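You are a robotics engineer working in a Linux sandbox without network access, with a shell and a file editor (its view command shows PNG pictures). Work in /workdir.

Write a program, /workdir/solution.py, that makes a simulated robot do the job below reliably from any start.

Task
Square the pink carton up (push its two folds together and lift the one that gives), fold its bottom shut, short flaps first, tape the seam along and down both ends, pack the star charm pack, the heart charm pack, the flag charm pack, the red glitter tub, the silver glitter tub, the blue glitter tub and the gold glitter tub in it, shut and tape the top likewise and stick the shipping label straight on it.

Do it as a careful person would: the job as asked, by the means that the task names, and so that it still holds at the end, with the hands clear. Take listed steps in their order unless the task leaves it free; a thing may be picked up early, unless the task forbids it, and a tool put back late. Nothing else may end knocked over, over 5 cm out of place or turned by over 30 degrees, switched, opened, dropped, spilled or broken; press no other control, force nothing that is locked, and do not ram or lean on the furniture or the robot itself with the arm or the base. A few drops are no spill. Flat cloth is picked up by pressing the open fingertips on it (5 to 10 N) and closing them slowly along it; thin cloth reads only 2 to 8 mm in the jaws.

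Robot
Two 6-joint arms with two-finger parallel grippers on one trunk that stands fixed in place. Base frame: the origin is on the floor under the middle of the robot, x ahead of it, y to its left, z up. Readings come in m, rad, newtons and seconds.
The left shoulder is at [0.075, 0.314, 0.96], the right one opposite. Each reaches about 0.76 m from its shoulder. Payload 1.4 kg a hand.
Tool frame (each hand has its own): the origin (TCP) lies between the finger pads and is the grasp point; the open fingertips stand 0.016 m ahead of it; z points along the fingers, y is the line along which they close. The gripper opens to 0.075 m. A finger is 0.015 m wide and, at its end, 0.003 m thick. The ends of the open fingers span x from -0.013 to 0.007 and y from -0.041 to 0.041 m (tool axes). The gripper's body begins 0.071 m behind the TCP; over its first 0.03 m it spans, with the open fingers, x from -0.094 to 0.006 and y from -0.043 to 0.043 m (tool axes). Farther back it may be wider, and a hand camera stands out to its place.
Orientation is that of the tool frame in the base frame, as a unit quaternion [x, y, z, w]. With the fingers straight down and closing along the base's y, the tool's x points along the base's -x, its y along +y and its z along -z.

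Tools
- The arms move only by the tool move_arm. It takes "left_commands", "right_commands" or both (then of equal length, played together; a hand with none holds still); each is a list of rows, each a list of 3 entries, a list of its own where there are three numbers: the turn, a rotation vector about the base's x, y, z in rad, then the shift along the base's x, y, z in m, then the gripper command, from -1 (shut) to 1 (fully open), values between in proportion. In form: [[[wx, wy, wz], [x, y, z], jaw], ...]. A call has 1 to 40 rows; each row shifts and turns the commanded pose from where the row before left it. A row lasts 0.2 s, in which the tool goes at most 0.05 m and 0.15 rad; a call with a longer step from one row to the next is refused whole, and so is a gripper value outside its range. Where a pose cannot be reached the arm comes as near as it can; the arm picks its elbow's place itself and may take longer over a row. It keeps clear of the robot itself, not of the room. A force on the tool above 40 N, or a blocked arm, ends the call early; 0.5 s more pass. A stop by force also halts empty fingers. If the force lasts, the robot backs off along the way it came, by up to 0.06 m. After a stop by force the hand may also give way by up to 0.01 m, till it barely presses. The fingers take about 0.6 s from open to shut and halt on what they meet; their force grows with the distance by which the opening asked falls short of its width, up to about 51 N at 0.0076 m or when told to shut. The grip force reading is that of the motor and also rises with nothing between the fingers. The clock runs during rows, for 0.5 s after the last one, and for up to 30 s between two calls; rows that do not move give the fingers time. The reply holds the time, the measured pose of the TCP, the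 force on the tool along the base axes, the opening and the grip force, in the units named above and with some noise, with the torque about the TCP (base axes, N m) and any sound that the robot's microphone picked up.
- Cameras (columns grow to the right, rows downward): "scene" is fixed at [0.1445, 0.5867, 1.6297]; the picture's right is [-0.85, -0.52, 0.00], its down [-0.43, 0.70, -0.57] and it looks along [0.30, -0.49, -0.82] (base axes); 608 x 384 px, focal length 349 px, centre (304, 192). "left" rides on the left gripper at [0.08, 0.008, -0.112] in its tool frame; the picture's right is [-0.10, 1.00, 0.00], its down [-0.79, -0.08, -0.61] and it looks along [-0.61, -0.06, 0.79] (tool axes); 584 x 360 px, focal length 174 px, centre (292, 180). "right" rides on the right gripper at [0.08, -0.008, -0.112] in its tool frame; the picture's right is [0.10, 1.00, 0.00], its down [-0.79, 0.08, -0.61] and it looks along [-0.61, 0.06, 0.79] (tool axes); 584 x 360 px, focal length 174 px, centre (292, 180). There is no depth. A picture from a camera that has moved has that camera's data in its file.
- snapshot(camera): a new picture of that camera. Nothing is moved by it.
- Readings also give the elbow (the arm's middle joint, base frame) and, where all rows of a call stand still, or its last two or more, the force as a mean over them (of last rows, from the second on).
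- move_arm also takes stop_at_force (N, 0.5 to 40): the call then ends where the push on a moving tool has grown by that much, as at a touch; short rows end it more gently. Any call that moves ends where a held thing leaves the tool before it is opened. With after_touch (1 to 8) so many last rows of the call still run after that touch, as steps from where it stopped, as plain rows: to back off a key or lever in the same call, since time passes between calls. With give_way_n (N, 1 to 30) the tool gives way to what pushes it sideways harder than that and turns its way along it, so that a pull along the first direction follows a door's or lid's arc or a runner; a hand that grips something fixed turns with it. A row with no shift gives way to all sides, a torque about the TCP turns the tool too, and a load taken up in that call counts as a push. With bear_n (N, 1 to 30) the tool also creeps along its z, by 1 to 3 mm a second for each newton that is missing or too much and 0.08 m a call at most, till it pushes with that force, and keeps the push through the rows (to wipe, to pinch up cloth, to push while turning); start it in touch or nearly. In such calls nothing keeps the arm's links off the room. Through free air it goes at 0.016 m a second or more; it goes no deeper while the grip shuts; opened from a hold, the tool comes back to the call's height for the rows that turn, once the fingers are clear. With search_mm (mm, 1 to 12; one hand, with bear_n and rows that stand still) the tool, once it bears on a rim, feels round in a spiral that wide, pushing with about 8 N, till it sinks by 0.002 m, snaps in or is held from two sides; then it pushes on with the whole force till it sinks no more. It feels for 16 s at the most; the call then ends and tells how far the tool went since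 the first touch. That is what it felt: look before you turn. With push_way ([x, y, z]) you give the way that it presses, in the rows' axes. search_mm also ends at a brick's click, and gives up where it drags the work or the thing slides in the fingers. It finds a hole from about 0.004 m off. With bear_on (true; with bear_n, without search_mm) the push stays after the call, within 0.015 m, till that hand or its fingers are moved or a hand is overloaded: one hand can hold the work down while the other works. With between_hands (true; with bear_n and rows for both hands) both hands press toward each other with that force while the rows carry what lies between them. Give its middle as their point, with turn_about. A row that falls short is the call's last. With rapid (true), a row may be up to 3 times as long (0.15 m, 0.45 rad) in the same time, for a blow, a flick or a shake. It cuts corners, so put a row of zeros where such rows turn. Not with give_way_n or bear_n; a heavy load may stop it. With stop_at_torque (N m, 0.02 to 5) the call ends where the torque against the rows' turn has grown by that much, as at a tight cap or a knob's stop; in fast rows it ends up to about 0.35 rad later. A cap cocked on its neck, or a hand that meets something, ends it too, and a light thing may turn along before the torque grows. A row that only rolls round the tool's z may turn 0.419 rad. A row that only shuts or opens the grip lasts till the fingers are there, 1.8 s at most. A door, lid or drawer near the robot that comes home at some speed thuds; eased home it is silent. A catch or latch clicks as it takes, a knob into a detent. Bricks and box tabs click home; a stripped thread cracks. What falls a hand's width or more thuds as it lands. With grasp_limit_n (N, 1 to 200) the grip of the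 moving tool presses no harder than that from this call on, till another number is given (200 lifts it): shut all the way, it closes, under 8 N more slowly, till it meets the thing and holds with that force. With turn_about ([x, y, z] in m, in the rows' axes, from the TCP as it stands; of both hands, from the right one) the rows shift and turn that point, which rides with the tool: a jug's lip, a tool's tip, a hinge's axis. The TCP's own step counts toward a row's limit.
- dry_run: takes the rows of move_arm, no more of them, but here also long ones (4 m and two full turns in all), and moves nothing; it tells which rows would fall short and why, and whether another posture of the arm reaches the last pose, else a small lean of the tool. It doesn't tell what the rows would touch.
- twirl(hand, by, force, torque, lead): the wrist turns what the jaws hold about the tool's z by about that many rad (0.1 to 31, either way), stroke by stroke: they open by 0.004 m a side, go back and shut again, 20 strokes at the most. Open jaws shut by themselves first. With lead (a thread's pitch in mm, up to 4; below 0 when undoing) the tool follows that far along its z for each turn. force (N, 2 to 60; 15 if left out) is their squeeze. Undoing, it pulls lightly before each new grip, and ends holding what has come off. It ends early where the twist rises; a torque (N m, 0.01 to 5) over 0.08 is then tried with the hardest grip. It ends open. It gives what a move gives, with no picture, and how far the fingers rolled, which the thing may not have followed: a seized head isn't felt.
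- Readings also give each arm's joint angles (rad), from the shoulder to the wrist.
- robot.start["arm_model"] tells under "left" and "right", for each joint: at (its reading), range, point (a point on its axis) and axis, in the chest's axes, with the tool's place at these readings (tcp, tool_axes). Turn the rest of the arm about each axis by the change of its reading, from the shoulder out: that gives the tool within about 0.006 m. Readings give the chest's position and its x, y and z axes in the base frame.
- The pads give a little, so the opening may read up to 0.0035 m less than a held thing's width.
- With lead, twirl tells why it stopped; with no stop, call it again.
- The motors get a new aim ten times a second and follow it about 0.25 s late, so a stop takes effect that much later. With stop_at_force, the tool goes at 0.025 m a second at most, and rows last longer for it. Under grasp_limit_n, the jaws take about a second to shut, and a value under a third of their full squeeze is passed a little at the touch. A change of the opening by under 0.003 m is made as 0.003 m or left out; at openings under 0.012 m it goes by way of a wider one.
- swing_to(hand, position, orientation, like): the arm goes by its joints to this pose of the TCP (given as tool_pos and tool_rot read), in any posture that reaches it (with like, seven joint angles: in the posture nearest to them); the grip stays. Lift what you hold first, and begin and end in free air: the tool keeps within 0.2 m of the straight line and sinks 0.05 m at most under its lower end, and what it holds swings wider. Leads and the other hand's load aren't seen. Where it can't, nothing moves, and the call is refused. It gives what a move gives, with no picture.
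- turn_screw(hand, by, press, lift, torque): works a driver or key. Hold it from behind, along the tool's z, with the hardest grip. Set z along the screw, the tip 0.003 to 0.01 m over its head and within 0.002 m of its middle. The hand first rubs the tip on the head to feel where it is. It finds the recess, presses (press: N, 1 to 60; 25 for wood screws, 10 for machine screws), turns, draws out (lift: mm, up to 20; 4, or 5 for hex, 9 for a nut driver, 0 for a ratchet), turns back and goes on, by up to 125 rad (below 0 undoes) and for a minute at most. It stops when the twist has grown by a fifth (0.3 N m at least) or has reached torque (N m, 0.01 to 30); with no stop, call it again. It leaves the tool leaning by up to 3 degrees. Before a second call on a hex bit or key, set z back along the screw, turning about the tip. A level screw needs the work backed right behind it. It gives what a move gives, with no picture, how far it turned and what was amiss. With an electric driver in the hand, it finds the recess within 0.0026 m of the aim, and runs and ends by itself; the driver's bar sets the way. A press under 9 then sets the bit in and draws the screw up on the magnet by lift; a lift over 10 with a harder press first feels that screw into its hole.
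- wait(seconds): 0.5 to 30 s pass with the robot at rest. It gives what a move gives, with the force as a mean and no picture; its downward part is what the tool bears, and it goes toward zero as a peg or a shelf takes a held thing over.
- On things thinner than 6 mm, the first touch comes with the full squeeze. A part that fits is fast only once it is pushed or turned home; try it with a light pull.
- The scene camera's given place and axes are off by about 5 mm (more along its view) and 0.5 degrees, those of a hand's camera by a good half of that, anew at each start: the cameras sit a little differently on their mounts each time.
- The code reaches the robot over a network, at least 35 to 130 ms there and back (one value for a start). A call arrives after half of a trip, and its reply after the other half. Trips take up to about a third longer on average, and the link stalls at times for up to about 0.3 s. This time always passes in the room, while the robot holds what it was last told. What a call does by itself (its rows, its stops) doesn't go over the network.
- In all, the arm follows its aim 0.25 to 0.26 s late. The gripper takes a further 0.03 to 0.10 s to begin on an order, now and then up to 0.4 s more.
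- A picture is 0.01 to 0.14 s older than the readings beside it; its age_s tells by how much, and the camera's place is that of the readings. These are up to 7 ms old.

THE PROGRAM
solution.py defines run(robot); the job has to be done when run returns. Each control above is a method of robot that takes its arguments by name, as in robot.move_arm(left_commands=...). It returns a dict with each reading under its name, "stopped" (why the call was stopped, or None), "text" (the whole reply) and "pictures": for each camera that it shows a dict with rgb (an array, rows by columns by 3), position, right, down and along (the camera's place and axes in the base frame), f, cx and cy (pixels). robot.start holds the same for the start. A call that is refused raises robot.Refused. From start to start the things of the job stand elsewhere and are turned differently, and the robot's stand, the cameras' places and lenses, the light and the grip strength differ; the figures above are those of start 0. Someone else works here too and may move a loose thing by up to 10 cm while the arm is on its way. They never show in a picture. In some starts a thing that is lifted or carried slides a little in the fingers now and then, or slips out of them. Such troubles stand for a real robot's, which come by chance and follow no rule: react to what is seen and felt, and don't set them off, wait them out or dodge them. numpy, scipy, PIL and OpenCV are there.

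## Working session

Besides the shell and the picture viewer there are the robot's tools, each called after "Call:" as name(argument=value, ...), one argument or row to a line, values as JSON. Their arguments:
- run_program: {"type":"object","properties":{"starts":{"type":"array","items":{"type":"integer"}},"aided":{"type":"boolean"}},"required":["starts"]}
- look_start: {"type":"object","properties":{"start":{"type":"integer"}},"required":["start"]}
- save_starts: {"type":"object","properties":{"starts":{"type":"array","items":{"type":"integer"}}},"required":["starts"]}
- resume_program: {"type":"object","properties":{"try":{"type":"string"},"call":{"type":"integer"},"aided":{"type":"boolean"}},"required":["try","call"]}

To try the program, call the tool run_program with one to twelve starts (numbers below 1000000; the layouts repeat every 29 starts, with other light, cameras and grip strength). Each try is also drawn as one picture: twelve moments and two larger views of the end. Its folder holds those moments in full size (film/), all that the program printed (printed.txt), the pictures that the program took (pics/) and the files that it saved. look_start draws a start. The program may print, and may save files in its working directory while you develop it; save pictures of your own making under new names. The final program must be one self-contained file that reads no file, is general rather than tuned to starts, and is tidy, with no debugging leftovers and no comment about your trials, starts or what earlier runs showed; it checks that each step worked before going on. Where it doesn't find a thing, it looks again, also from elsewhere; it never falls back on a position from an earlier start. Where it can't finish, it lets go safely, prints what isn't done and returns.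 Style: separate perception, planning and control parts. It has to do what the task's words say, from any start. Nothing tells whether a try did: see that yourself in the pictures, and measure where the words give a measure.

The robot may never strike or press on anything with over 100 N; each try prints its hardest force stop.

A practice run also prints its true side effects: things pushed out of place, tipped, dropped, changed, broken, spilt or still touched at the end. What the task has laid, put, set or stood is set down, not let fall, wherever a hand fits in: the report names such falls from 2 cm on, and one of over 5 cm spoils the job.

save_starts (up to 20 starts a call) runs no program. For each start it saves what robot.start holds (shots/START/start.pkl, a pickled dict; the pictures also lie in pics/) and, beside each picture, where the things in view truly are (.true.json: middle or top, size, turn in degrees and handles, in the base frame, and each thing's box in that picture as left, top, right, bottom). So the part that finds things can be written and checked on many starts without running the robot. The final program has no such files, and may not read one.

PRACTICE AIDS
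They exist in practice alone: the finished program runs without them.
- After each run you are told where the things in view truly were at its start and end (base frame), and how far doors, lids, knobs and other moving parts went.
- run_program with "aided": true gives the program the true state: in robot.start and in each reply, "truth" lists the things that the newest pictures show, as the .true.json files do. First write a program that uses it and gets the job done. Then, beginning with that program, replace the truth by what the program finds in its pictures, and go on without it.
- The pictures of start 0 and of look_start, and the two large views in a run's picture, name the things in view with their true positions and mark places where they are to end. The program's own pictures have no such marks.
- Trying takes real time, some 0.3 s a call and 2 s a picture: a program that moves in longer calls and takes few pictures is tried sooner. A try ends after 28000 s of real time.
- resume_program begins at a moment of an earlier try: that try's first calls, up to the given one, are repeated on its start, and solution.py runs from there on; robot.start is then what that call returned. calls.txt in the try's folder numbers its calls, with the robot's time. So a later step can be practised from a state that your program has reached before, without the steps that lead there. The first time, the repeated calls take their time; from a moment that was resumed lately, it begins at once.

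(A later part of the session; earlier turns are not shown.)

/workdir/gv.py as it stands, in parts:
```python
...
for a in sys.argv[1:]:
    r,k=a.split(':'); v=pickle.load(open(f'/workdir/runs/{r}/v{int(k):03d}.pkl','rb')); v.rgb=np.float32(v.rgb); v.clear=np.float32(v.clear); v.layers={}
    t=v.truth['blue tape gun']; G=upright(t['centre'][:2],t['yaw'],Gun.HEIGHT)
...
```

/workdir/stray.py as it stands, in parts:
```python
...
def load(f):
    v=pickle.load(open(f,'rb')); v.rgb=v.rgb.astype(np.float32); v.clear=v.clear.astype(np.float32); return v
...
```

```bash
cd /workdir; for s in 5 18; do echo "--- $s"; n=$(grep -n "^## TROUBLE" runs/061_start$s/printed.txt | head -1 | cut -d: -f1); sed -n "$((n-16)),$((n+22))p" runs/061_start$s/printed.txt | grep -v '^$' | cut -c1-220; done; sed -n '/^class Seam/,/^class Pinch/p' prog/f_poses.py
```

```text
--- 5
   carton [56, 57, 58] (521,-147) y-38 l1 f(56,42,88,88) a0.89 n251 err(4,0,1) 0.2 | C(565,-87,866) y142 t90 bbf=41 bw=90 fbf=51 lbf=87 lw=90 rbf=87 rw=90
     left=54     right=42   star charm pack [56, 57, 58] (397,79) s0.86 err(-6,-4) -2 z0.753 t0
   heart charm pack [56, 57, 58] (431,-39) s0.00 None
   heart charm pack [56, 57, 58] (473,123) s0.00 None
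   red glitter tub [56, 57, 58] (464,91) s0.27 err(-23,11) 0 z0.758 t0
   red glitter tub [56, 57, 58] (423,154) s0.43 err(-64,74) 0 z0.758 t0
== 8 fold the bottom's long flaps: t=333.0 call 313
   gun [59] False False
[356] descend:25 r(379,-719,789) e(-2,3,2) F(-1,0,2) w60 | C(565,-87,866) y142 t90 bbf=41 fbf=51 rbf=87 rw=90
[357] descend:27 r(383,-721,768) e(-1,0,0) F(-1,2,2) w60 | C(565,-87,866) y142 t90 bbf=41 fbf=51 rbf=87 rw=90
[358] descend:31 r(386,-725,764) e(2,-4,1) F(-4,7,5) w60 | C(565,-87,866) y142 t90 bbf=41 fbf=51 rbf=87 rw=90
[360] grip:35 r(386,-723,763) e(3,-2,0) F(-4,7,3) w22 | C(565,-87,866) y142 t90 bbf=41 fbf=51 rbf=87 rw=90
[361] take:216 r(384,-727,795) e(0,-6,-8) F(0,0,-7) w22 G(-6,-2,3) R(395,-408,-119) dG(0,0,-1) Rt(399,-404,-121) | C(565,-87,866) y142 t90 bbf=41 fbf=51 rbf=87 rw=90
      ! {'stopped': 'stopped in row 29 (right hand): the held thing left the tool; the commanded pose is now the measured one', 'heard': 'thud, thud', 'stopped in row 29 (right h
## TROUBLE call 333 t=368 tape the bottom: the arm was stopped: stopped in row 29 (right hand): the held thing left the tool; the commanded pose is now the measure ['tape:133', 'lay_strip:108', 'prepare:58', 'go:19', 'tr
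Trying again: the arm was stopped: stopped in row 29 (right hand): the held thing left the tool; the commanded pose is now the measured one.
[370] back_off:52 l(419,-26,1118) e(5,-5,6) F(-2,2,-2) w0 r(537,-357,1288) e(1,-2,3) F(-4,2,-5) w0 | C(571,-68,866) y143 t90 bbf=40 bw=91 fbf=51 lbf=87 lw=89 rbf=87 rw=89
   carton [62, 63, 64] (524,-129) y-37 l0 f(54,45,88,88) a0.89 n254 err(0,0,1) -0.4 | C(571,-68,866) y143 t90 bbf=40 bw=91 lbf=87 rbf=87
   carton [62, 63, 64] (524,-129) y-37 l0 f(54,45,88,88) a0.89 n253 err(0,0,1) -0.4 | C(571,-68,866) y143 t90 bbf=40 bw=91 lbf=87 rbf=87
   carton [65, 66, 67] (525,-129) y-37 l1 f(57,43,88,88) a0.72 n192 err(1,0,1) 0.1 | C(571,-68,866) y143 t90 bbf=40 bw=91 fbf=51 lbf=87 lw=89 rbf=87 rw=89
   carton [65, 66, 67] (525,-129) y-37 l1 f(57,43,88,88) a0.72 n192 err(1,0,1) 0.1 | C(571,-68,866) y143 t90 bbf=40 bw=91 fbf=51 lbf=87 lw=89 rbf=87 rw=89
     left=54     right=42   star charm pack [65, 66, 67] (399,82) s0.72 err(-4,-1) -1 z0.753 t0
   heart charm pack [65, 66, 67] (431,-39) s0.00 err(-128,-124) 35 z0.753 t0
   heart charm pack [65, 66, 67] (599,127) s0.00 err(40,42) -28 z0.753 t0
   red glitter tub [65, 66, 67] (367,-37) s0.00 err(-120,-117) 0 z0.758 t0
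   red glitter tub [65, 66, 67] (430,160) s0.34 err(-57,80) 0 z0.758 t0
## TROUBLE call 350 t=387 tape the bottom: the tape gun is not found ['recover:80', 'gun:163', 'expect:18']
Trying again: the tape gun is not found.
[389] back_off:52 l(445,11,1106) e(0,-1,-2) F(6,-4,3) w0 r(292,-423,1050) e(4,-2,1) F(-3,1,-3) w75 | C(571,-68,866) y143 t90 bbf=40 bw=91 fbf=51 lbf=87 rbf=87 rw=89
   carton [70, 71, 72] (523,-129) y-37 l-0 f(54,45,88,88) a0.92 n233 err(-1,0,1) -0.4 | C(571,-68,866) y143 t90 bbf=40 bw=91 lbf=87 rbf=87
   carton [70, 71, 72] (523,-129) y-37 l-0 f(54,45,88,88) a0.92 n233 err(-1,0,1) -0.4 | C(571,-68,866) y143 t90 bbf=40 bw=91 lbf=87 rbf=87
   carton [73, 74, 75] (526,-129) y-37 l1 f(57,39,88,87) a0.76 n194 err(2,0,1) 0.4 | C(571,-68,866) y143 t90 bbf=40 bw=91 fbf=51 lbf=87 lw=89 rbf=87 rw=89
     left=54     right=43   star charm pack [73, 74, 75] (399,82) s0.77 err(-4,-1) 0 z0.753 t0
   heart charm pack [73, 74, 75] (431,-39) s0.00 err(-128,-124) 35 z0.753 t0
   heart charm pack [73, 74, 75] (595,127) s0.00 err(36,42) -28 z0.753 t0
   red glitter tub [73, 74, 75] (367,-37) s0.00 err(-120,-117) 0 z0.758 t0
--- 18
[864] fold_long_flaps:204 l(456,-125,857) e(-1,2,-3) F(3,-1,15) w0 r(423,-175,881) e(-2,3,1) F(-4,-1,7) w0 | C(514,-100,792) y-42 t90 btf=62 bw=91 ftf=90 ltf=90 lw=89 rbf=90 rtf=90 rw=89
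[865] fold_long_flaps:204 l(456,-125,857) e(-1,2,-3) F(0,0,10) w0 r(426,-173,871) e(0,4,2) F(-2,0,9) w0 | C(514,-100,792) y-42 t90 btf=75 bw=91 ftf=90 ltf=90 lw=89 rbf=90 rtf=90 rw=89
[866] fold_long_flaps:204 l(456,-125,857) e(-1,2,-3) F(1,-1,11) w0 r(428,-174,862) e(1,3,2) F(-2,4,7) w0 | C(514,-100,792) y-42 t90 btf=86 bw=91 ftf=90 ltf=90 lw=89 rbf=90 rtf=90 rw=89
[868] fold_long_flaps:208 l(490,-83,923) e(0,2,-6) F(5,-3,0) w0 r(398,-216,928) e(4,0,-1) F(4,1,1) w0 | C(514,-100,792) y-42 t90 btf=42 bw=91 ftf=51 ltf=88 lw=89 rbf=90 rtf=87 rw=89
   carton [126, 127, 128] (468,-159) y-42 l3 f(62,42,87,88) a0.76 n240 err(8,-5,1) 0.3 | C(514,-100,792) y-42 t90 btf=42 bw=91 ftf=51 ltf=88 lw=89 rbf=90 rtf=87 rw=89
     left=52     right=42   carton [126, 127, 128] (467,-159) y-42 l3 f(53,43,86,88) a0.80 n244 err(7,-5,1) 0.2 | C(514,-100,792) y-42 t90 btf=42 bw=91 ftf=51 ltf=88 lw=89 rbf=90 rtf=87 rw=89
     left=52     right=42
== 22 fold the top's long flaps: t=872.7 call 798
   gun [129] (456,-492,769) y36 d(-1,-1,0) err(-1,0,0) 0.1
[881] descend:25 r(418,-539,787) e(-1,1,0) F(-4,3,2) w60 | C(514,-100,792) y-42 t90 btf=42 bw=91 ftf=51 ltf=88 lw=89 rbf=90 rtf=87 rw=89
[882] descend:27 r(422,-540,769) e(1,-1,1) F(0,0,2) w60 | C(514,-100,792) y-42 t90 btf=42 bw=91 ftf=51 ltf=88 lw=89 rbf=90 rtf=87 rw=89
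[883] descend:31 r(422,-541,763) e(1,-2,0) F(-3,3,5) w60 | C(514,-100,792) y-42 t90 btf=42 bw=91 ftf=51 ltf=88 lw=89 rbf=90 rtf=87 rw=89
[885] grip:35 r(423,-541,763) e(2,-3,0) F(-1,0,3) w22 | C(514,-100,792) y-42 t90 btf=42 bw=91 ftf=51 ltf=88 lw=89 rbf=90 rtf=87 rw=89
[886] take:216 r(421,-545,794) e(-1,-6,-9) F(0,0,-6) w22 G(-4,0,1) R(300,-131,-49) dG(0,-1,-1) Rt(305,-130,-46) | C(514,-100,792) y-42 t90 btf=42 bw=91 ftf=51 ltf=88 lw=89 rbf=90 rtf=87 rw=89
      ! {'stopped': 'stopped in row 14 (right hand): the held thing left the tool; the commanded pose is now the measured one', 'heard': 'thud', 'stopped in row 14 (right hand)':
## TROUBLE call 812 t=890 tape the top: the arm was stopped: stopped in row 14 (right hand): the held thing left the tool; the commanded pose is now the measure ['tape:133', 'lay_strip:108', 'prepare:58', 'go:19', 'trave
Trying again: the arm was stopped: stopped in row 14 (right hand): the held thing left the tool; the commanded pose is now the measured one.
[891] back_off:52 l(390,-23,1078) e(3,-2,3) F(-4,3,-4) w0 r(458,-453,1173) e(2,-3,2) F(-2,3,-4) w0 | C(514,-100,792) y-42 t90 btf=42 bw=91 ftf=51 ltf=88 lw=89 rbf=90 rtf=87 rw=89
   carton [130, 131, 132] (464,-155) y-41 l-1 f(59,46,86,88) a0.82 n249 err(-1,4,1) 0.7 | C(514,-100,792) y-42 t90 btf=42 bw=91 ftf=51 ltf=88 lw=89 rbf=90 rtf=87 rw=89
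   carton [130, 131, 132] (464,-155) y-41 l-1 f(59,46,86,88) a0.82 n249 err(-1,4,1) 0.7 | C(514,-100,792) y-42 t90 btf=42 bw=91 ftf=51 ltf=88 lw=89 rbf=90 rtf=87 rw=89
   carton [133, 134, 135] (464,-156) y-41 l-1 f(53,44,86,88) a0.78 n223 err(0,3,1) 0.5 | C(514,-100,792) y-42 t90 btf=42 bw=91 ftf=51 ltf=88 lw=89 rbf=90 rtf=87 rw=89
     left=52     right=44
## TROUBLE call 829 t=908 tape the top: the tape gun is not found ['recover:80', 'gun:163', 'expect:18']
Trying again: the tape gun is not found.
[909] back_off:52 l(383,-15,1079) e(3,-3,3) F(-4,4,-3) w0 r(290,-422,1047) e(2,-2,0) F(-2,2,-3) w75 | C(514,-100,792) y-42 t90 btf=42 bw=91 ftf=51 ltf=88 lw=89 rbf=90 rtf=87 rw=89
   carton [138, 139, 140] (463,-155) y-41 l-1 f(59,46,86,88) a0.79 n220 err(-1,4,1) 0.5 | C(514,-100,792) y-42 t90 btf=42 bw=91 ftf=51 ltf=88 lw=89 rbf=90 rtf=87 rw=89
   carton [138, 139, 140] (463,-155) y-41 l-1 f(59,46,86,88) a0.79 n220 err(-1,4,1) 0.5 | C(514,-100,792) y-42 t90 btf=42 bw=91 ftf=51 ltf=88 lw=89 rbf=90 rtf=87 rw=89
   carton [141, 142, 143] (465,-155) y-41 l-1 f(62,42,86,88) a0.76 n228 err(0,3,1) 0.6 | C(514,-100,792) y-42 t90 btf=42 bw=91 ftf=51 ltf=88 lw=89 rbf=90 rtf=87 rw=89
     left=52     right=44   carton [141, 142, 143] (464,-156) y-42 l-1 f(51,44,86,88) a0.79 n227 err(0,3,1) 0.5 | C(514,-100,792) y-42 t90 btf=42 bw=91 ftf=51 ltf=88 lw=89 rbf=90 rtf=87 rw=89
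     left=52     right=44
## TROUBLE call 844 t=924 tape the top: the tape gun is not found ['recover:80', 'gun:163', 'expect:18']
TROUBLE tape the top : the tape gun is not found @ ['persist:86', 'recover:80', 'gun:163', 'expect:18']
C(514,-100,792) y-42 t90 btf=42 bw=91 ftf=51 ltf=88 lw=89 rbf=90 rtf=87 rw=89
[926] back_off:52 l(381,-13,1079) e(2,-1,3) F(-5,3,-5) w0 r(294,-424,1052) e(3,-2,1) F(-2,3,-3) w75 | 
                                                                                                                                                                                                                            
class Seam:
    """The roller's way up the far wall, along the seam and down the near wall.

    A station is (along, height, the gun's tilt, the slope of the surface), in the carton's frame. `felt` tells for
    each of the three faces how much farther out than it was seen the roller has met it.
    """

    END, TOP, TAIL = LONG / 2 + BOARD + 0.01, BOARD / 2 + 0.01, -0.056
    READY, START = (END + 0.045, 0.0, 74, 90), (END, TAIL, 76, 90)
    RISE = [(END, -0.042, 75, 90), (END, -0.025, 74, 90), (END, -0.006, 72, 90)]
    CREST, ONSET = [(END - 0.003, TOP - 0.005, 71, 45), (END - 0.02, TOP, 70, 0)], [(0.07, TOP, 70, 0), (0.043, TOP, 68, 0)]
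    RUN = [(0.0, TOP, 58, 0), (-0.04, TOP, 47, 0), (-0.075, TOP, 39, 0), (-0.106, TOP, 36, 0)]
    BRINK, BEYOND, UNDER = (0.004 - END, TOP, 36, 0), (-END, TOP - 0.003, 36, -90), (-END, -0.009, 36, -90)
    FALL = [(-END, -0.03, 38, -90), (-END, TAIL, 40, -90)]
    CUT = [(-END, TAIL, 50, -90), (-END, TAIL, 58, -90), (-END, TAIL, 65, -90), (-END, TAIL, 72, -90)]

    def __init__(self, carton):
        self.frame, self.felt = carton.frame(), {90: 0.0, 0: 0.0, -90: 0.0}

    def normal(self, station):
        return self.frame[:3, :3] @ vec(sin(station[3]), 0, cos(station[3]))

    def gun(self, station, out=0.0):
        along, height, tilt, _ = station
        roller = along + self.felt[90] * (along > 0.08) - self.felt[-90] * (along < 0), 0, height + self.felt[0]
        return shifted(self.frame @ frame(roller, rot(Y, tilt) @ rot(X, 90)) @ frame(-Gun.ROLLER), out * self.normal(station))

    def within_reach(self):
        return room("right", *(self.gun(station) @ gun_grip("taping") for station in (self.READY, self.START, *self.CREST))) > 0.12

    def miss(self, station, G):
        """How far the roller of a gun is from a station."""
        return apply(G, Gun.ROLLER) - apply(self.gun(station), Gun.ROLLER)

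    def feel(self, station, G):
        """Shifts the way to where the roller has met a face, unless that is too far off to be the carton."""
        miss = self.miss(station, G) @ self.normal(station)
        if station[3] in self.felt and abs(self.felt[station[3]] + miss) < 0.025:
            self.felt[station[3]] += miss


class Pinch:
```

```bash
cd /workdir; ls runs/061_start5/v*.pkl | tail -8; ls runs/061_start18/v*.pkl | tail -8; cat v2.py; tail -30 runs/061_start5/calls.txt | head -3 | cut -c1-200
```

```text
runs/061_start5/v070.pkl
runs/061_start5/v071.pkl
runs/061_start5/v072.pkl
runs/061_start5/v073.pkl
runs/061_start5/v074.pkl
runs/061_start5/v075.pkl
runs/061_start5/v076.pkl
runs/061_start5/v077.pkl
runs/061_start18/v138.pkl
runs/061_start18/v139.pkl
runs/061_start18/v140.pkl
runs/061_start18/v141.pkl
runs/061_start18/v142.pkl
runs/061_start18/v143.pkl
runs/061_start18/v144.pkl
runs/061_start18/v145.pkl
"""python3 v2.py cols zoom RUN_startS:k ..: saved views cropped round the carton"""
import sys,glob,pickle; sys.path.insert(0,'/workdir/prog')
from z_job import *
cols,S=int(sys.argv[1]),int(sys.argv[2]); ims=[]
for a in sys.argv[3:]:
    r,k=a.split(':'); k=int(k); d=f'/workdir/runs/{r}'; v=pickle.load(open(f'{d}/v{k:03d}.pkl','rb'))
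    f=[j for j in range(k,0,-1) if glob.glob(f'{d}/fit{j:03d}.pkl')]
    c=pickle.load(open(f'{d}/fit{f[0]:03d}.pkl','rb'))[2]
    p=v.project(np.vstack(c.parts())); m=(p.min(0)+p.max(0))/2; h=max(np.ptp(p,axis=0))*0.62
    M=np.float32([[S/2/h,0,S/2-m[0]*S/2/h],[0,S/2/h,S/2-m[1]*S/2/h]]); im=cv2.warpAffine(v.rgb,M,(S,S),flags=cv2.INTER_CUBIC)
    if v.camera!='scene': im=im[::-1,::-1].copy()
    cv2.putText(im,a[4:],(4,16),0,0.5,(0,255,0),1); ims.append(im)
while len(ims)%cols: ims.append(ims[0]*0)
cv2.imwrite('/workdir/v/a.png',np.vstack([np.hstack(ims[i:i+cols]) for i in range(0,len(ims),cols)])[...,::-1])
339 375.0 s snapshot
340 375.1 s snapshot
341 375.1 s snapshot
```

```bash
cd /workdir; cat > vw.py <<'E'
"""python3 vw.py cols RUN_startS:k[:x,y,w,h,zoom] ..: saved views, whole"""
import sys,pickle; sys.path.insert(0,'/workdir/prog')
from z_job import *
cols=int(sys.argv[1]); ims=[]
for a in sys.argv[2:]:
    r,k,*c=a.split(':'); v=pickle.load(open(f'/workdir/runs/{r}/v{int(k):03d}.pkl','rb')); im=v.rgb
    if c: x,y,w,h=map(int,c[0].split(',')); im=im[y:y+h,x:x+w]
    im=cv2.resize(im,(608,384),interpolation=cv2.INTER_CUBIC)
    if v.camera!='scene': im=im[::-1,::-1].copy()
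    cv2.putText(im,a[4:],(4,16),0,0.5,(0,255,0),1); ims.append(im)
while len(ims)%cols: ims.append(ims[0]*0)
cv2.imwrite('/workdir/v/a.png',np.vstack([np.hstack(ims[i:i+cols]) for i in range(0,len(ims),cols)])[...,::-1])
E
python3 vw.py 2 061_start5:59 061_start5:68 061_start5:69 061_start18:129 061_start18:136 061_start18:137
```

```text
(no output)
```

View /workdir/v/a.png

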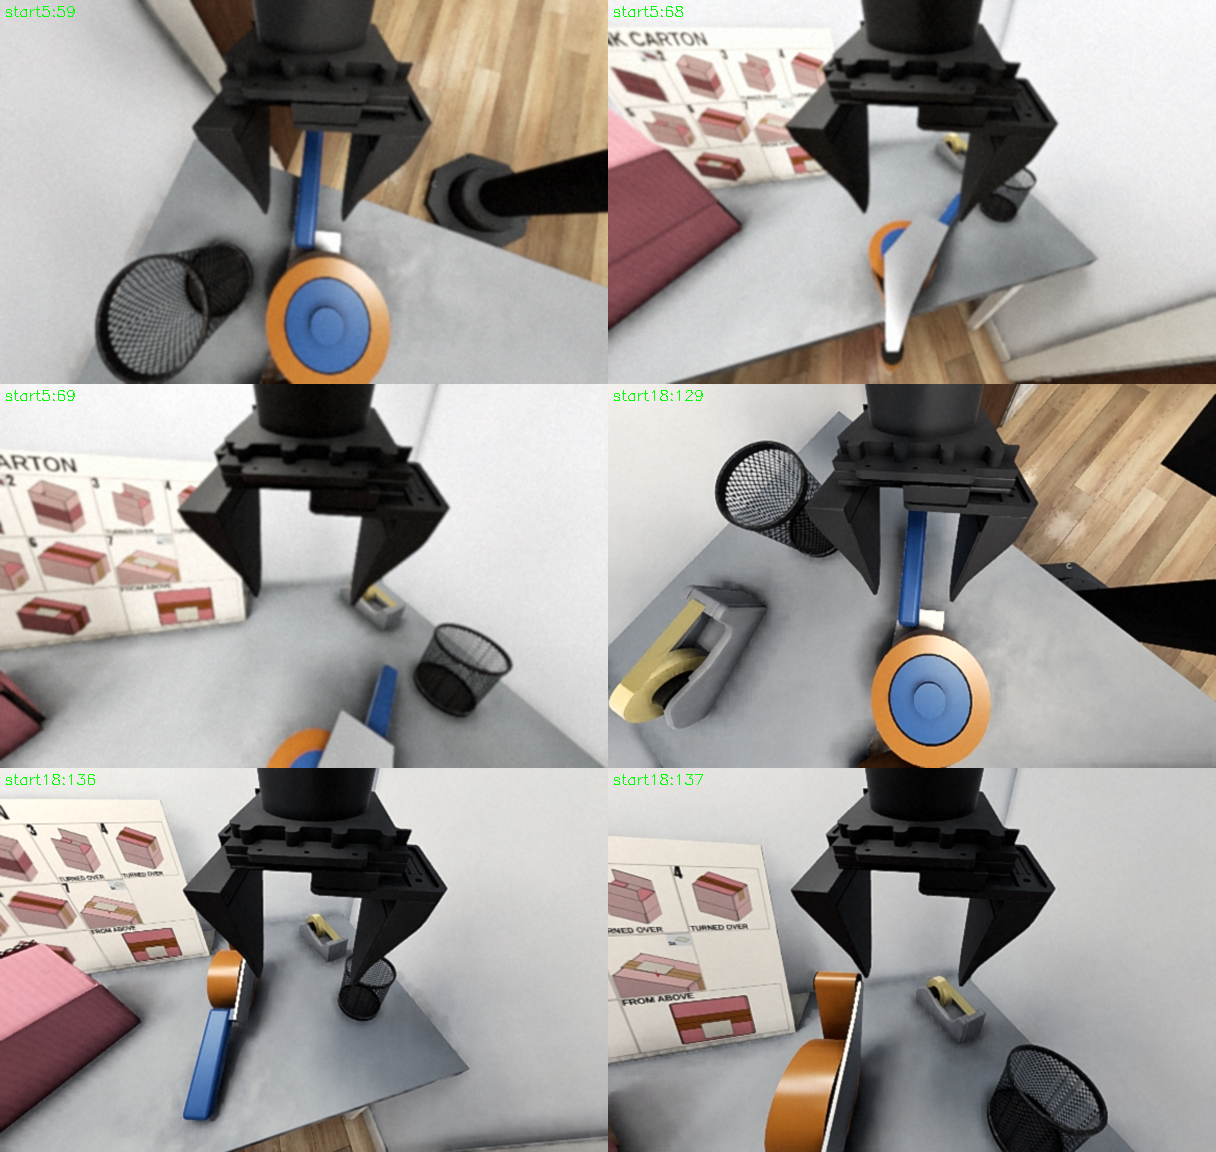

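```bash
cd /workdir; grep -H "left the tool\|thud" runs/0[45689]*/printed.txt | grep -v "^.*Trying again\|## TROUBLE" | sed 's/the commanded pose is now the measured one//' | cut -c6-190 | awk -F: '{print}' | grep -v "thud'}" | head -50; echo; grep -c "thud" runs/06*/printed.txt runs/059*/printed.txt | grep -v ":0"
```

```text
044_start10/printed.txt:      ! {'stopped': 'stopped in row 2 (left hand): the held thing left the tool; ', 'stopped in row 2 (left hand)': 'the held thing left
058_start2/printed.txt:      ! {'stopped': 'stopped in row 9 (left hand): the held thing left the tool; ', 'stopped in row 9 (left hand)': 'the held thing left
058_start22/printed.txt:      ! {'stopped': 'stopped in row 23 (right hand): the held thing left the tool; ', 'stopped in row 23 (right hand)': 'the held thing 
058_start22/printed.txt:TROUBLE tape the bottom : the arm was stopped: stopped in row 23 (right hand): the held thing left the tool;  @ ['persist:76', 'recover:66', 'let_go:61', 'put:24
060_start11/printed.txt:      ! {'stopped': 'stopped in row 1 (right hand): the held thing left the tool; ', 'stopped in row 1 (right hand)': 'the held thing le
060_start6/printed.txt:      ! {'stopped': 'stopped in row 1 (left hand): the held thing left the tool; ', 'stopped in row 1 (left hand)': 'the held thing left
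060_start6/printed.txt:      ! {'stopped': 'stopped in row 1 (left hand): the held thing left the tool; ', 'stopped in row 1 (left hand)': 'the held thing left
061_start17/printed.txt:      ! {'stopped': 'stopped in row 2 (right hand): the held thing left the tool; ', 'stopped in row 2 (right hand)': 'the held thing le
061_start18/printed.txt:      ! {'stopped': 'stopped in row 14 (right hand): the held thing left the tool; ', 'heard': 'thud', 'stopped in row 14 (right hand)':
061_start21/printed.txt:      ! {'right hand out of reach, approached as far as the arm can': 'row 2 (row 2: joint 4 at its end (1 is at the shoulder); short by 0.013 m and 0.0 rad)', '
061_start5/printed.txt:      ! {'stopped': 'stopped in row 29 (right hand): the held thing left the tool; ', 'heard': 'thud, thud', 'stopped in row 29 (right h

runs/061_start18/printed.txt:1
runs/061_start21/printed.txt:1
runs/061_start5/printed.txt:1
```

```bash
cd /workdir; s=11; n=$(grep -n "^== 24" runs/061_start$s/printed.txt | head -1 | cut -d: -f1); sed -n "$((n)),$((n+34))p" runs/061_start$s/printed.txt | grep -v '^$' | grep -v "carton \[" | sed 's/C(.*btf=90 bw=90//; s/ftf=.*//' | cut -c1-200; sed -n '/^class Sticker/,$p' prog/f_poses.py
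```

```text
== 24 put the gun back: t=1116.8 call 1012
   shipping label [158] (624,9) s0.95 err(-3,-1) -2 z0.815 t0
[1127] peel:28 l(567,15,829) e(0,-3,7) F(-3,2,3) w29 |  fbf=90 
[1129] peel:29 l(581,6,821) e(0,0,3) F(-4,2,3) w29 |  fbf=90 
[1130] peel:30 l(580,6,818) e(-1,0,0) F(-2,2,2) w29 |  fbf=90 
[1132] peel:31 l(580,6,817) e(0,0,-1) F(-2,1,3) w0 |  fbf=90 
[1135] peel:32 l(585,9,898) e(-1,1,-6) F(0,0,-4) w0 |  fbf=90 
[1142] stick:48 l(469,-95,934) e(0,-1,0) F(-6,2,0) w0 |  fbf=90 
[1144] stick:48 l(467,-93,892) e(-2,1,-2) F(0,1,2) w0 |  fbf=90 
[1145] stick:48 l(465,-91,871) e(0,0,0) F(0,0,2) w0 |  fbf=90 
[1146] stick:48 l(463,-89,858) e(0,-1,1) F(-1,1,3) w0 |  fbf=90 
[1148] stick:49 r(493,-140,880) e(0,0,2) F(0,-1,2) w0 |  fbf=90 
[1149] stick:50 r(491,-142,860) e(-2,-1,-3) F(3,1,9) w0 |  fbf=90 
[1151] stick:52 l(462,-90,859) e(-1,-1,-3) F(3,0,-1) w14 |  fbf=90 
[1153] stick:53 l(472,-56,866) e(1,-1,-3) F(4,-3,-3) w14 |  fbf=90 
[1154] stick:55 l(476,-41,912) e(2,0,-5) F(3,-2,-3) w14 r(495,-140,922) e(2,0,-1) F(2,0,-2) w0 |  fbf=90 
== 25 stick the label on: t=1155.7 call 1079
[1161] smooth:61 r(426,-199,872) e(-3,-2,0) F(0,2,2) w0 |  fbf=90 
[1163] smooth:62 r(427,-199,859) e(-1,-2,-3) F(-3,0,13) w0 |  fbf=90 
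[1164] smooth:65 l(508,-144,877) e(-3,4,0) F(-4,5,1) w14 |  fbf=90 
[1167] smooth:66 l(448,-94,883) e(3,-3,-4) F(0,-1,-2) w14 |  fbf=90 
[1169] smooth:65 l(515,-151,878) e(4,-4,1) F(-6,5,0) w42 |  fbf=90 
[1172] smooth:66 l(444,-90,878) e(-1,2,-9) F(0,0,-3) w42 |  fbf=90 
[1173] smooth:69 l(447,-91,907) e(2,0,-5) F(1,-2,-2) w42 r(432,-201,910) e(3,-3,-2) F(1,1,-3) w0 |  fbf=90 
   shipping label [162, 163, 164] (487,-118) s0.43 err(-112,-124) 29 z0.784 t80
Trying again: the label is not seen to lie straight on the carton.
[1179] back_off:52 l(388,-23,1072) e(3,-4,3) F(-6,3,-4) w42 r(390,-299,1070) e(5,-1,1) F(-3,2,-2) w0 |  
class Sticker:
    """The label in the left fingers, which pinch its free end, askew if the carton or the reach asks for that.

    Poses are given in the frame of the label as it lies on the feeder, or as it is to lie beside the carton's seam.
    """

    def __init__(self, scene):
        self.feeder = upright(scene.label.place, wrap(scene.label.yaw, 180), TABLE + LABEL.height)
        solids = [solid for solid in scene.solids() if solid.distance(self.feeder[:3, 3]) > 0.01]
        self.merit = -np.inf
        for askew, dip in itertools.product((-15, -30, -45, -60), (16, 22, 28)):
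            T = self.feeder @ self.pinch(dip, askew=askew)
            value = merit("left", [T, backed(T, 0.04)], solids, 0.03)
            if value > self.merit + 0.05:
                self.merit, self.askew, self.dip = value, askew, dip

    @staticmethod
    def place(carton):
        return carton.frame() @ frame((-0.005, 0.037, BOARD / 2))

    def pinch(self, dip, forward=0.0, up=0.0, askew=None):
        R = rot(Y, dip) @ pointing(self.askew if askew is None else askew, 90, 0, 90)
        return fingertip((forward - 0.034, 0, up), R)

    def peeling(self):
        return [self.feeder @ self.pinch(*at) for at in ((self.dip + 6, 0.001, 0.018), (32, 0.006, 0.045), (32, 0.006, 0.085))]

    def laying(self, carton):
        """From above the carton down to where the far part of the label lies on it."""
        return [self.place(carton) @ self.pinch(*at) for at in ((28, 0.009, 0.085), (28, 0.009, 0.045), (24, 0.004, 0.022), (22, 0.001, 0.009))]

    @classmethod
    def pinning(cls, carton, height=0.0):
        """The right hand's shut fingertips on the label's far half."""
        def pose(pitch, height):
            return cls.place(carton) @ touching(vec(0.018, 0, height), Z, pointing(70, pitch))

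        return pose(least_pitch("right", lambda pitch: pose(pitch, 0.09), 22), height)

    @classmethod
    def stroking(cls, carton, along, height=0.0):
        """The left hand's fingertips side by side on the label."""
        def pose(pitch, along, height):
            return cls.place(carton) @ fingertip((along, 0, height), pointing(0, pitch), (0.007, 0))

        return pose(least_pitch("left", lambda pitch: pose(pitch, 0.04, 0.03), 37), along, height)

    @staticmethod
    def anchoring(carton, height=0.0):
        """The right hand's shut fingertips on the other flap, where they keep the carton from being dragged along."""
        return carton.frame() @ touching(vec(0.0, -0.045, BOARD / 2 + height), Z, pointing(15, 15, 32))
```

```bash
cd /workdir; ls runs/061_start11/pics | grep -v json | awk -F_ '{print}' | tail -130 | tr '\n' ' ' | cut -c1-1500; echo; sed -n '1012,1045p' runs/061_start11/calls.txt | tr '\n' ';'; cat sh.py
```

```text
598_right.png 608_left.png 621_left.png 624_right.png 631_scene.png 632_left.png 633_right.png 635_scene.png 636_left.png 637_right.png 640_left.png 652_left.png 655_right.png 663_scene.png 664_right.png 674_right.png 682_scene.png 683_right.png 693_left.png 705_left.png 709_right.png 711_right.png 718_scene.png 719_right.png 729_left.png 741_left.png 745_right.png 752_scene.png 753_right.png 763_left.png 775_left.png 778_right.png 786_scene.png 787_right.png 810_scene.png 811_left.png 812_right.png 816_scene.png 817_left.png 818_right.png 820_scene.png 822_scene.png 824_scene.png 826_scene.png 828_scene.png 830_scene.png 832_scene.png 834_scene.png 836_scene.png 838_scene.png 840_scene.png 842_scene.png 845_scene.png 847_scene.png 849_scene.png 851_scene.png 853_scene.png 855_scene.png 857_scene.png 859_scene.png 861_scene.png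 863_scene.png 865_scene.png 866_left.png 867_right.png 871_scene.png 873_scene.png 875_scene.png 877_scene.png 879_scene.png 881_scene.png 883_scene.png 885_scene.png 887_scene.png 889_scene.png 891_scene.png 893_scene.png 895_scene.png 897_scene.png 899_scene.png 900_left.png 901_right.png 905_right.png 907_scene.png 909_scene.png 911_scene.png 913_scene.png 915_scene.png 918_scene.png 920_scene.png 922_scene.png 924_scene.png 926_scene.png 927_right.png 929_right.png 931_scene.png 933_scene.png 935_scene.png 937_scene.png 939_scene.png 941_right.png 943_scene.png 944_left.png 947_scene.png 949_scene.png 951_scene.png 953_scene.png 955_scene.png 957_s

1012 1116.8 s wait;1013 1119.4 s move_arm;1014 1121.6 s move_arm;1015 1121.7 s snapshot;1016 1126.3 s move_arm;1017 1127.2 s move_arm;1018 1127.3 s snapshot;1019 1127.4 s snapshot;1020 1127.4 s snapshot;1021 1128.8 s move_arm;1022 1128.9 s snapshot;1023 1129.0 s snapshot;1024 1129.0 s snapshot;1025 1129.8 s move_arm;1026 1129.9 s snapshot;1027 1129.9 s snapshot;1028 1130.0 s snapshot;1029 1131.6 s move_arm;1030 1131.7 s snapshot;1031 1131.7 s snapshot;1032 1131.8 s snapshot;1033 1134.8 s move_arm;1034 1134.8 s snapshot;1035 1134.9 s snapshot;1036 1135.0 s snapshot;1037 1135.1 s snapshot;1038 1137.9 s move_arm;1039 1138.9 s move_arm;1040 1139.0 s snapshot;1041 1139.0 s snapshot;1042 1141.1 s move_arm;1043 1142.0 s move_arm;1044 1142.0 s snapshot;1045 1142.1 s snapshot;"""python3 sh.py RUN cols zoom name[:x,y,w,h].. : sheet of saved pictures (hand pictures upright)"""
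import sys,glob,cv2,numpy as np
d=sorted(glob.glob(f"/workdir/runs/{sys.argv[1]}*"))[0]; cols=int(sys.argv[2]); z=float(sys.argv[3]); ims=[]
for a in sys.argv[4:]:
    n,*c=a.split(':'); f=sorted(glob.glob(f'{d}/pics/{n}*.png'))[0]; im=cv2.imread(f)
    if 'scene' not in f: im=im[::-1,::-1]
    if c: x,y,w,h=map(int,c[0].split(',')); im=im[y:y+h,x:x+w]
    im=cv2.resize(im,None,fx=z,fy=z,interpolation=cv2.INTER_CUBIC); cv2.putText(im,f.split('/')[-1][:-4],(3,14),0,0.5,(0,255,255),1); ims.append(im)
H,W=max(i.shape[0] for i in ims),max(i.shape[1] for i in ims); o=np.zeros((H*-(-len(ims)//cols),W*cols,3),np.uint8)
for k,i in enumerate(ims): o[k//cols*H:][:i.shape[0],k%cols*W:k%cols*W+i.shape[1]]=i
cv2.imwrite('/workdir/v/a.png',o)
```

```bash
cd /workdir; python3 sh.py 061_start11 3 1.0 1019_left 1027_left 1031_left 1035_left 1037_left 1034_scene 1040_scene 1041_right 1045_left
```

```text
Traceback (most recent call last):
  File "/workdir/sh.py", line 5, in <module>
    n,*c=a.split(':'); f=sorted(glob.glob(f'{d}/pics/{n}*.png'))[0]; im=cv2.imread(f)
                         ~~~~~~~~~~~~~~~~~~~~~~~~~~~~~~~~~~~~~~~^^^
IndexError: list index out of range
```

View /workdir/v/a.png

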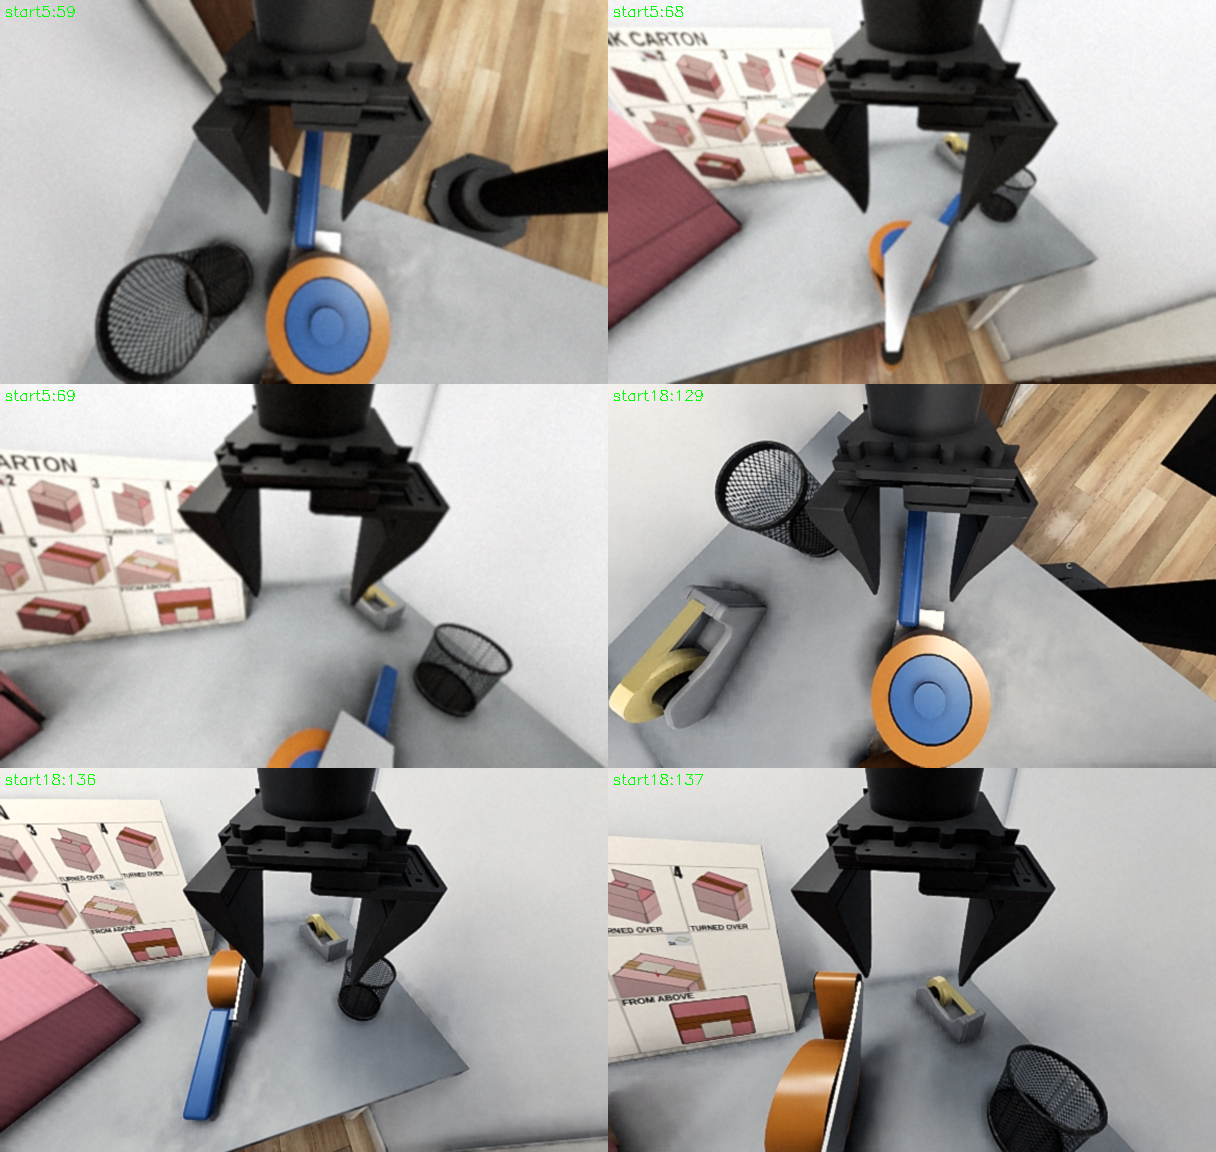

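```bash
cd /workdir; ls runs/061_start11/pics | grep -v json | grep -E "^10[1-4][0-9]_" | tr '\n' ' '
```

```text
1011_scene.png 1014_scene.png 1016_scene.png 1018_scene.png 1020_scene.png 1022_scene.png 1023_right.png 1025_right.png 1027_scene.png 1028_left.png 1029_right.png 1032_right.png 1044_right.png 1048_left.png 
```

```bash
cd /workdir; ls runs/061_start11/pics | grep -v json | grep -E "^10[4-9][0-9]_" | tr '\n' ' '; python3 sh.py 061_start11 3 1.0 1048_left $(ls runs/061_start11/pics | grep -v json | grep -E "^10[5-7][0-9]_(left|scene)" | sed 's/.png//' | sed -n '4p;6p;8p;9,13p')
```

```text
1044_right.png 1048_left.png 1051_scene.png 1052_left.png 1053_right.png 1055_scene.png 1056_left.png 1057_right.png 1059_scene.png 1060_left.png 1061_right.png 1063_scene.png 1064_left.png 1065_right.png 1067_scene.png 1068_left.png 1069_right.png 1070_left.png 1073_scene.png 1074_right.png 1077_scene.png 1078_left.png 1079_right.png 1081_scene.png 1082_left.png 1083_right.png 1085_scene.png 1086_left.png 1087_right.png 1089_scene.png 1090_left.png 1091_right.png 1093_scene.png 1094_left.png 1095_right.png 1097_scene.png 1098_left.png 1099_right.png 
```

View /workdir/v/a.png

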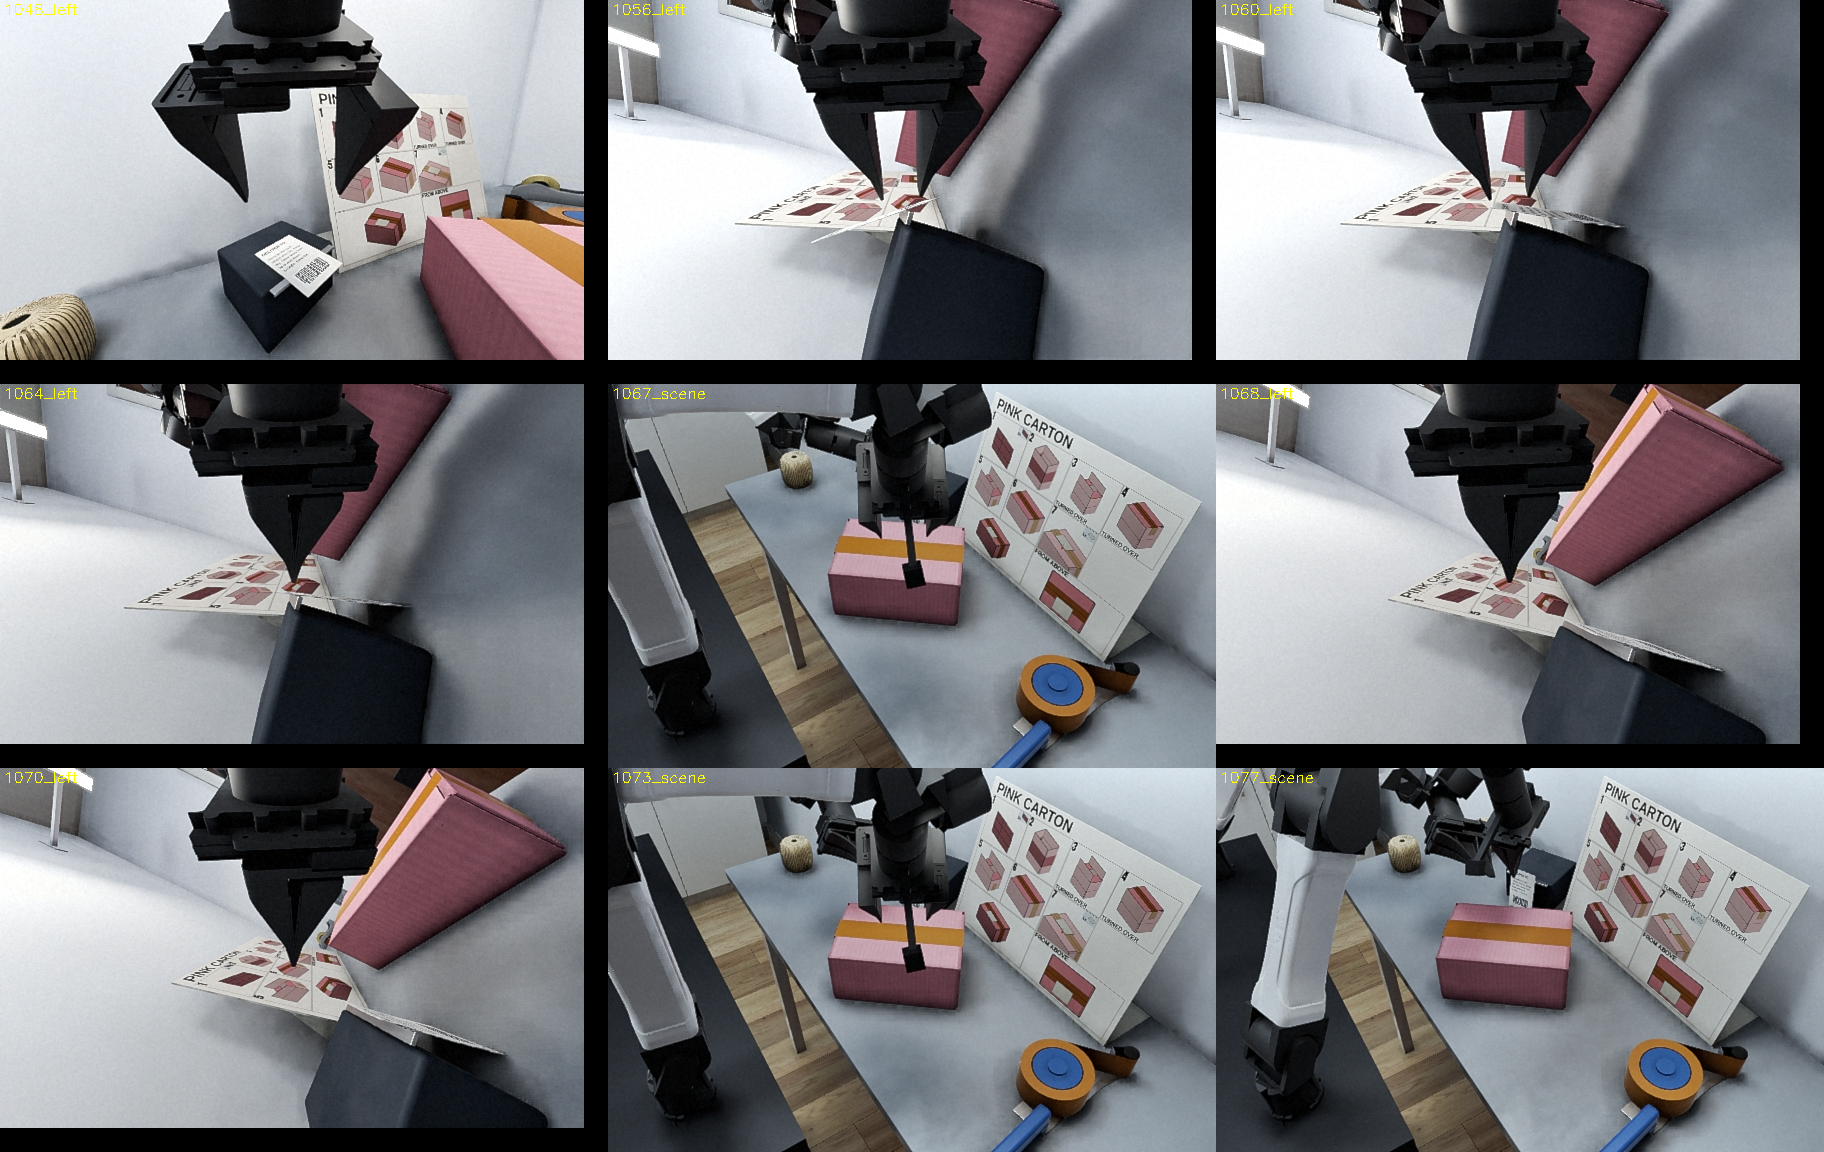

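```bash
cd /workdir; python3 sh.py 061_start11 3 3.0 1052_left:200,130,200,150 1056_left:200,130,200,150 1060_left:200,130,200,150; cp v/a.png /tmp/a1.png; for s in 12 13; do n=$(grep -n "peel:28" runs/061_start$s/printed.txt | head -1 | cut -d: -f1); sed -n "$((n-1)),$((n+4))p" runs/061_start$s/printed.txt | cut -c1-100; done; python3 - <<'E'
import glob,cv2,numpy as np
rows=[cv2.imread('/tmp/a1.png')]
for s in (12,13):
    F=sorted(glob.glob(f'/workdir/runs/061_start{s}/pics/*_left.png'),key=lambda f:int(f.split('/')[-1].split('_')[0]))
    n=[int(f.split('/')[-1].split('_')[0]) for f in F]
    k=[i for i in range(len(n)-4) if [n[i+j+1]-n[i+j] for j in range(4)]==[4,4,4,4]][0]
    print(n[k:k+6])
    rows.append(np.hstack([cv2.resize(cv2.imread(f)[::-1,::-1][130:280,200:400],None,fx=3,fy=3,interpolation=cv2.INTER_CUBIC) for f in F[k+1:k+4]]))
cv2.imwrite('/workdir/v/a.png',np.vstack(rows))
E
```

```text
   shipping label [153] (617,70) s0.98 err(-6,0) 0 z0.815 t0
[1041] peel:28 l(553,82,829) e(2,3,5) F(-3,2,3) w30 | C(511,-99,792) y-41 t90 bbf=90 btf=90 bw=90 ft
[1043] peel:29 l(568,74,821) e(0,0,1) F(-3,1,3) w30 | C(511,-99,792) y-41 t90 btf=90 bw=90 ftf=90 lw
[1044] peel:30 l(568,74,819) e(0,-1,-1) F(1,-1,0) w30 | C(511,-99,792) y-41 t90 btf=90 bw=90 ftf=90 
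[1045] peel:31 l(568,74,820) e(0,0,0) F(-1,-1,2) w0 | C(511,-99,792) y-41 t90 L(623,70,819) y-90 t0 
[1048] peel:32 l(577,74,903) e(1,0,-5) F(0,0,-2) w0 | C(511,-99,792) y-41 t90 L(620,71,873) y-91 t38
   shipping label [165] (722,116) s0.97 err(-10,0) -0 z0.815 t0
[1245] peel:28 l(658,101,828) e(0,-1,4) F(-4,2,3) w31 | C(556,-110,792) y-42 t90 btf=90 bw=92 ftf=90
[1246] peel:29 l(673,106,820) e(-1,2,1) F(-4,2,3) w31 | C(556,-110,792) y-42 t90 btf=90 bw=92 ftf=90
[1248] peel:30 l(674,105,817) e(-1,1,-2) F(-3,2,2) w31 | C(556,-110,792) y-42 t90 btf=90 bw=92 ftf=9
[1250] peel:31 l(675,104,821) e(0,1,1) F(-8,3,4) w0 | C(556,-110,792) y-42 t90 L(732,116,819) y-70 t
[1254] peel:32 l(677,109,901) e(-5,3,-7) F(-2,0,-3) w0 | C(556,-110,792) y-42 t90 L(723,117,870) y-7
[981, 985, 989, 993, 997, 1001]
[1089, 1093, 1097, 1101, 1105, 1109]
```

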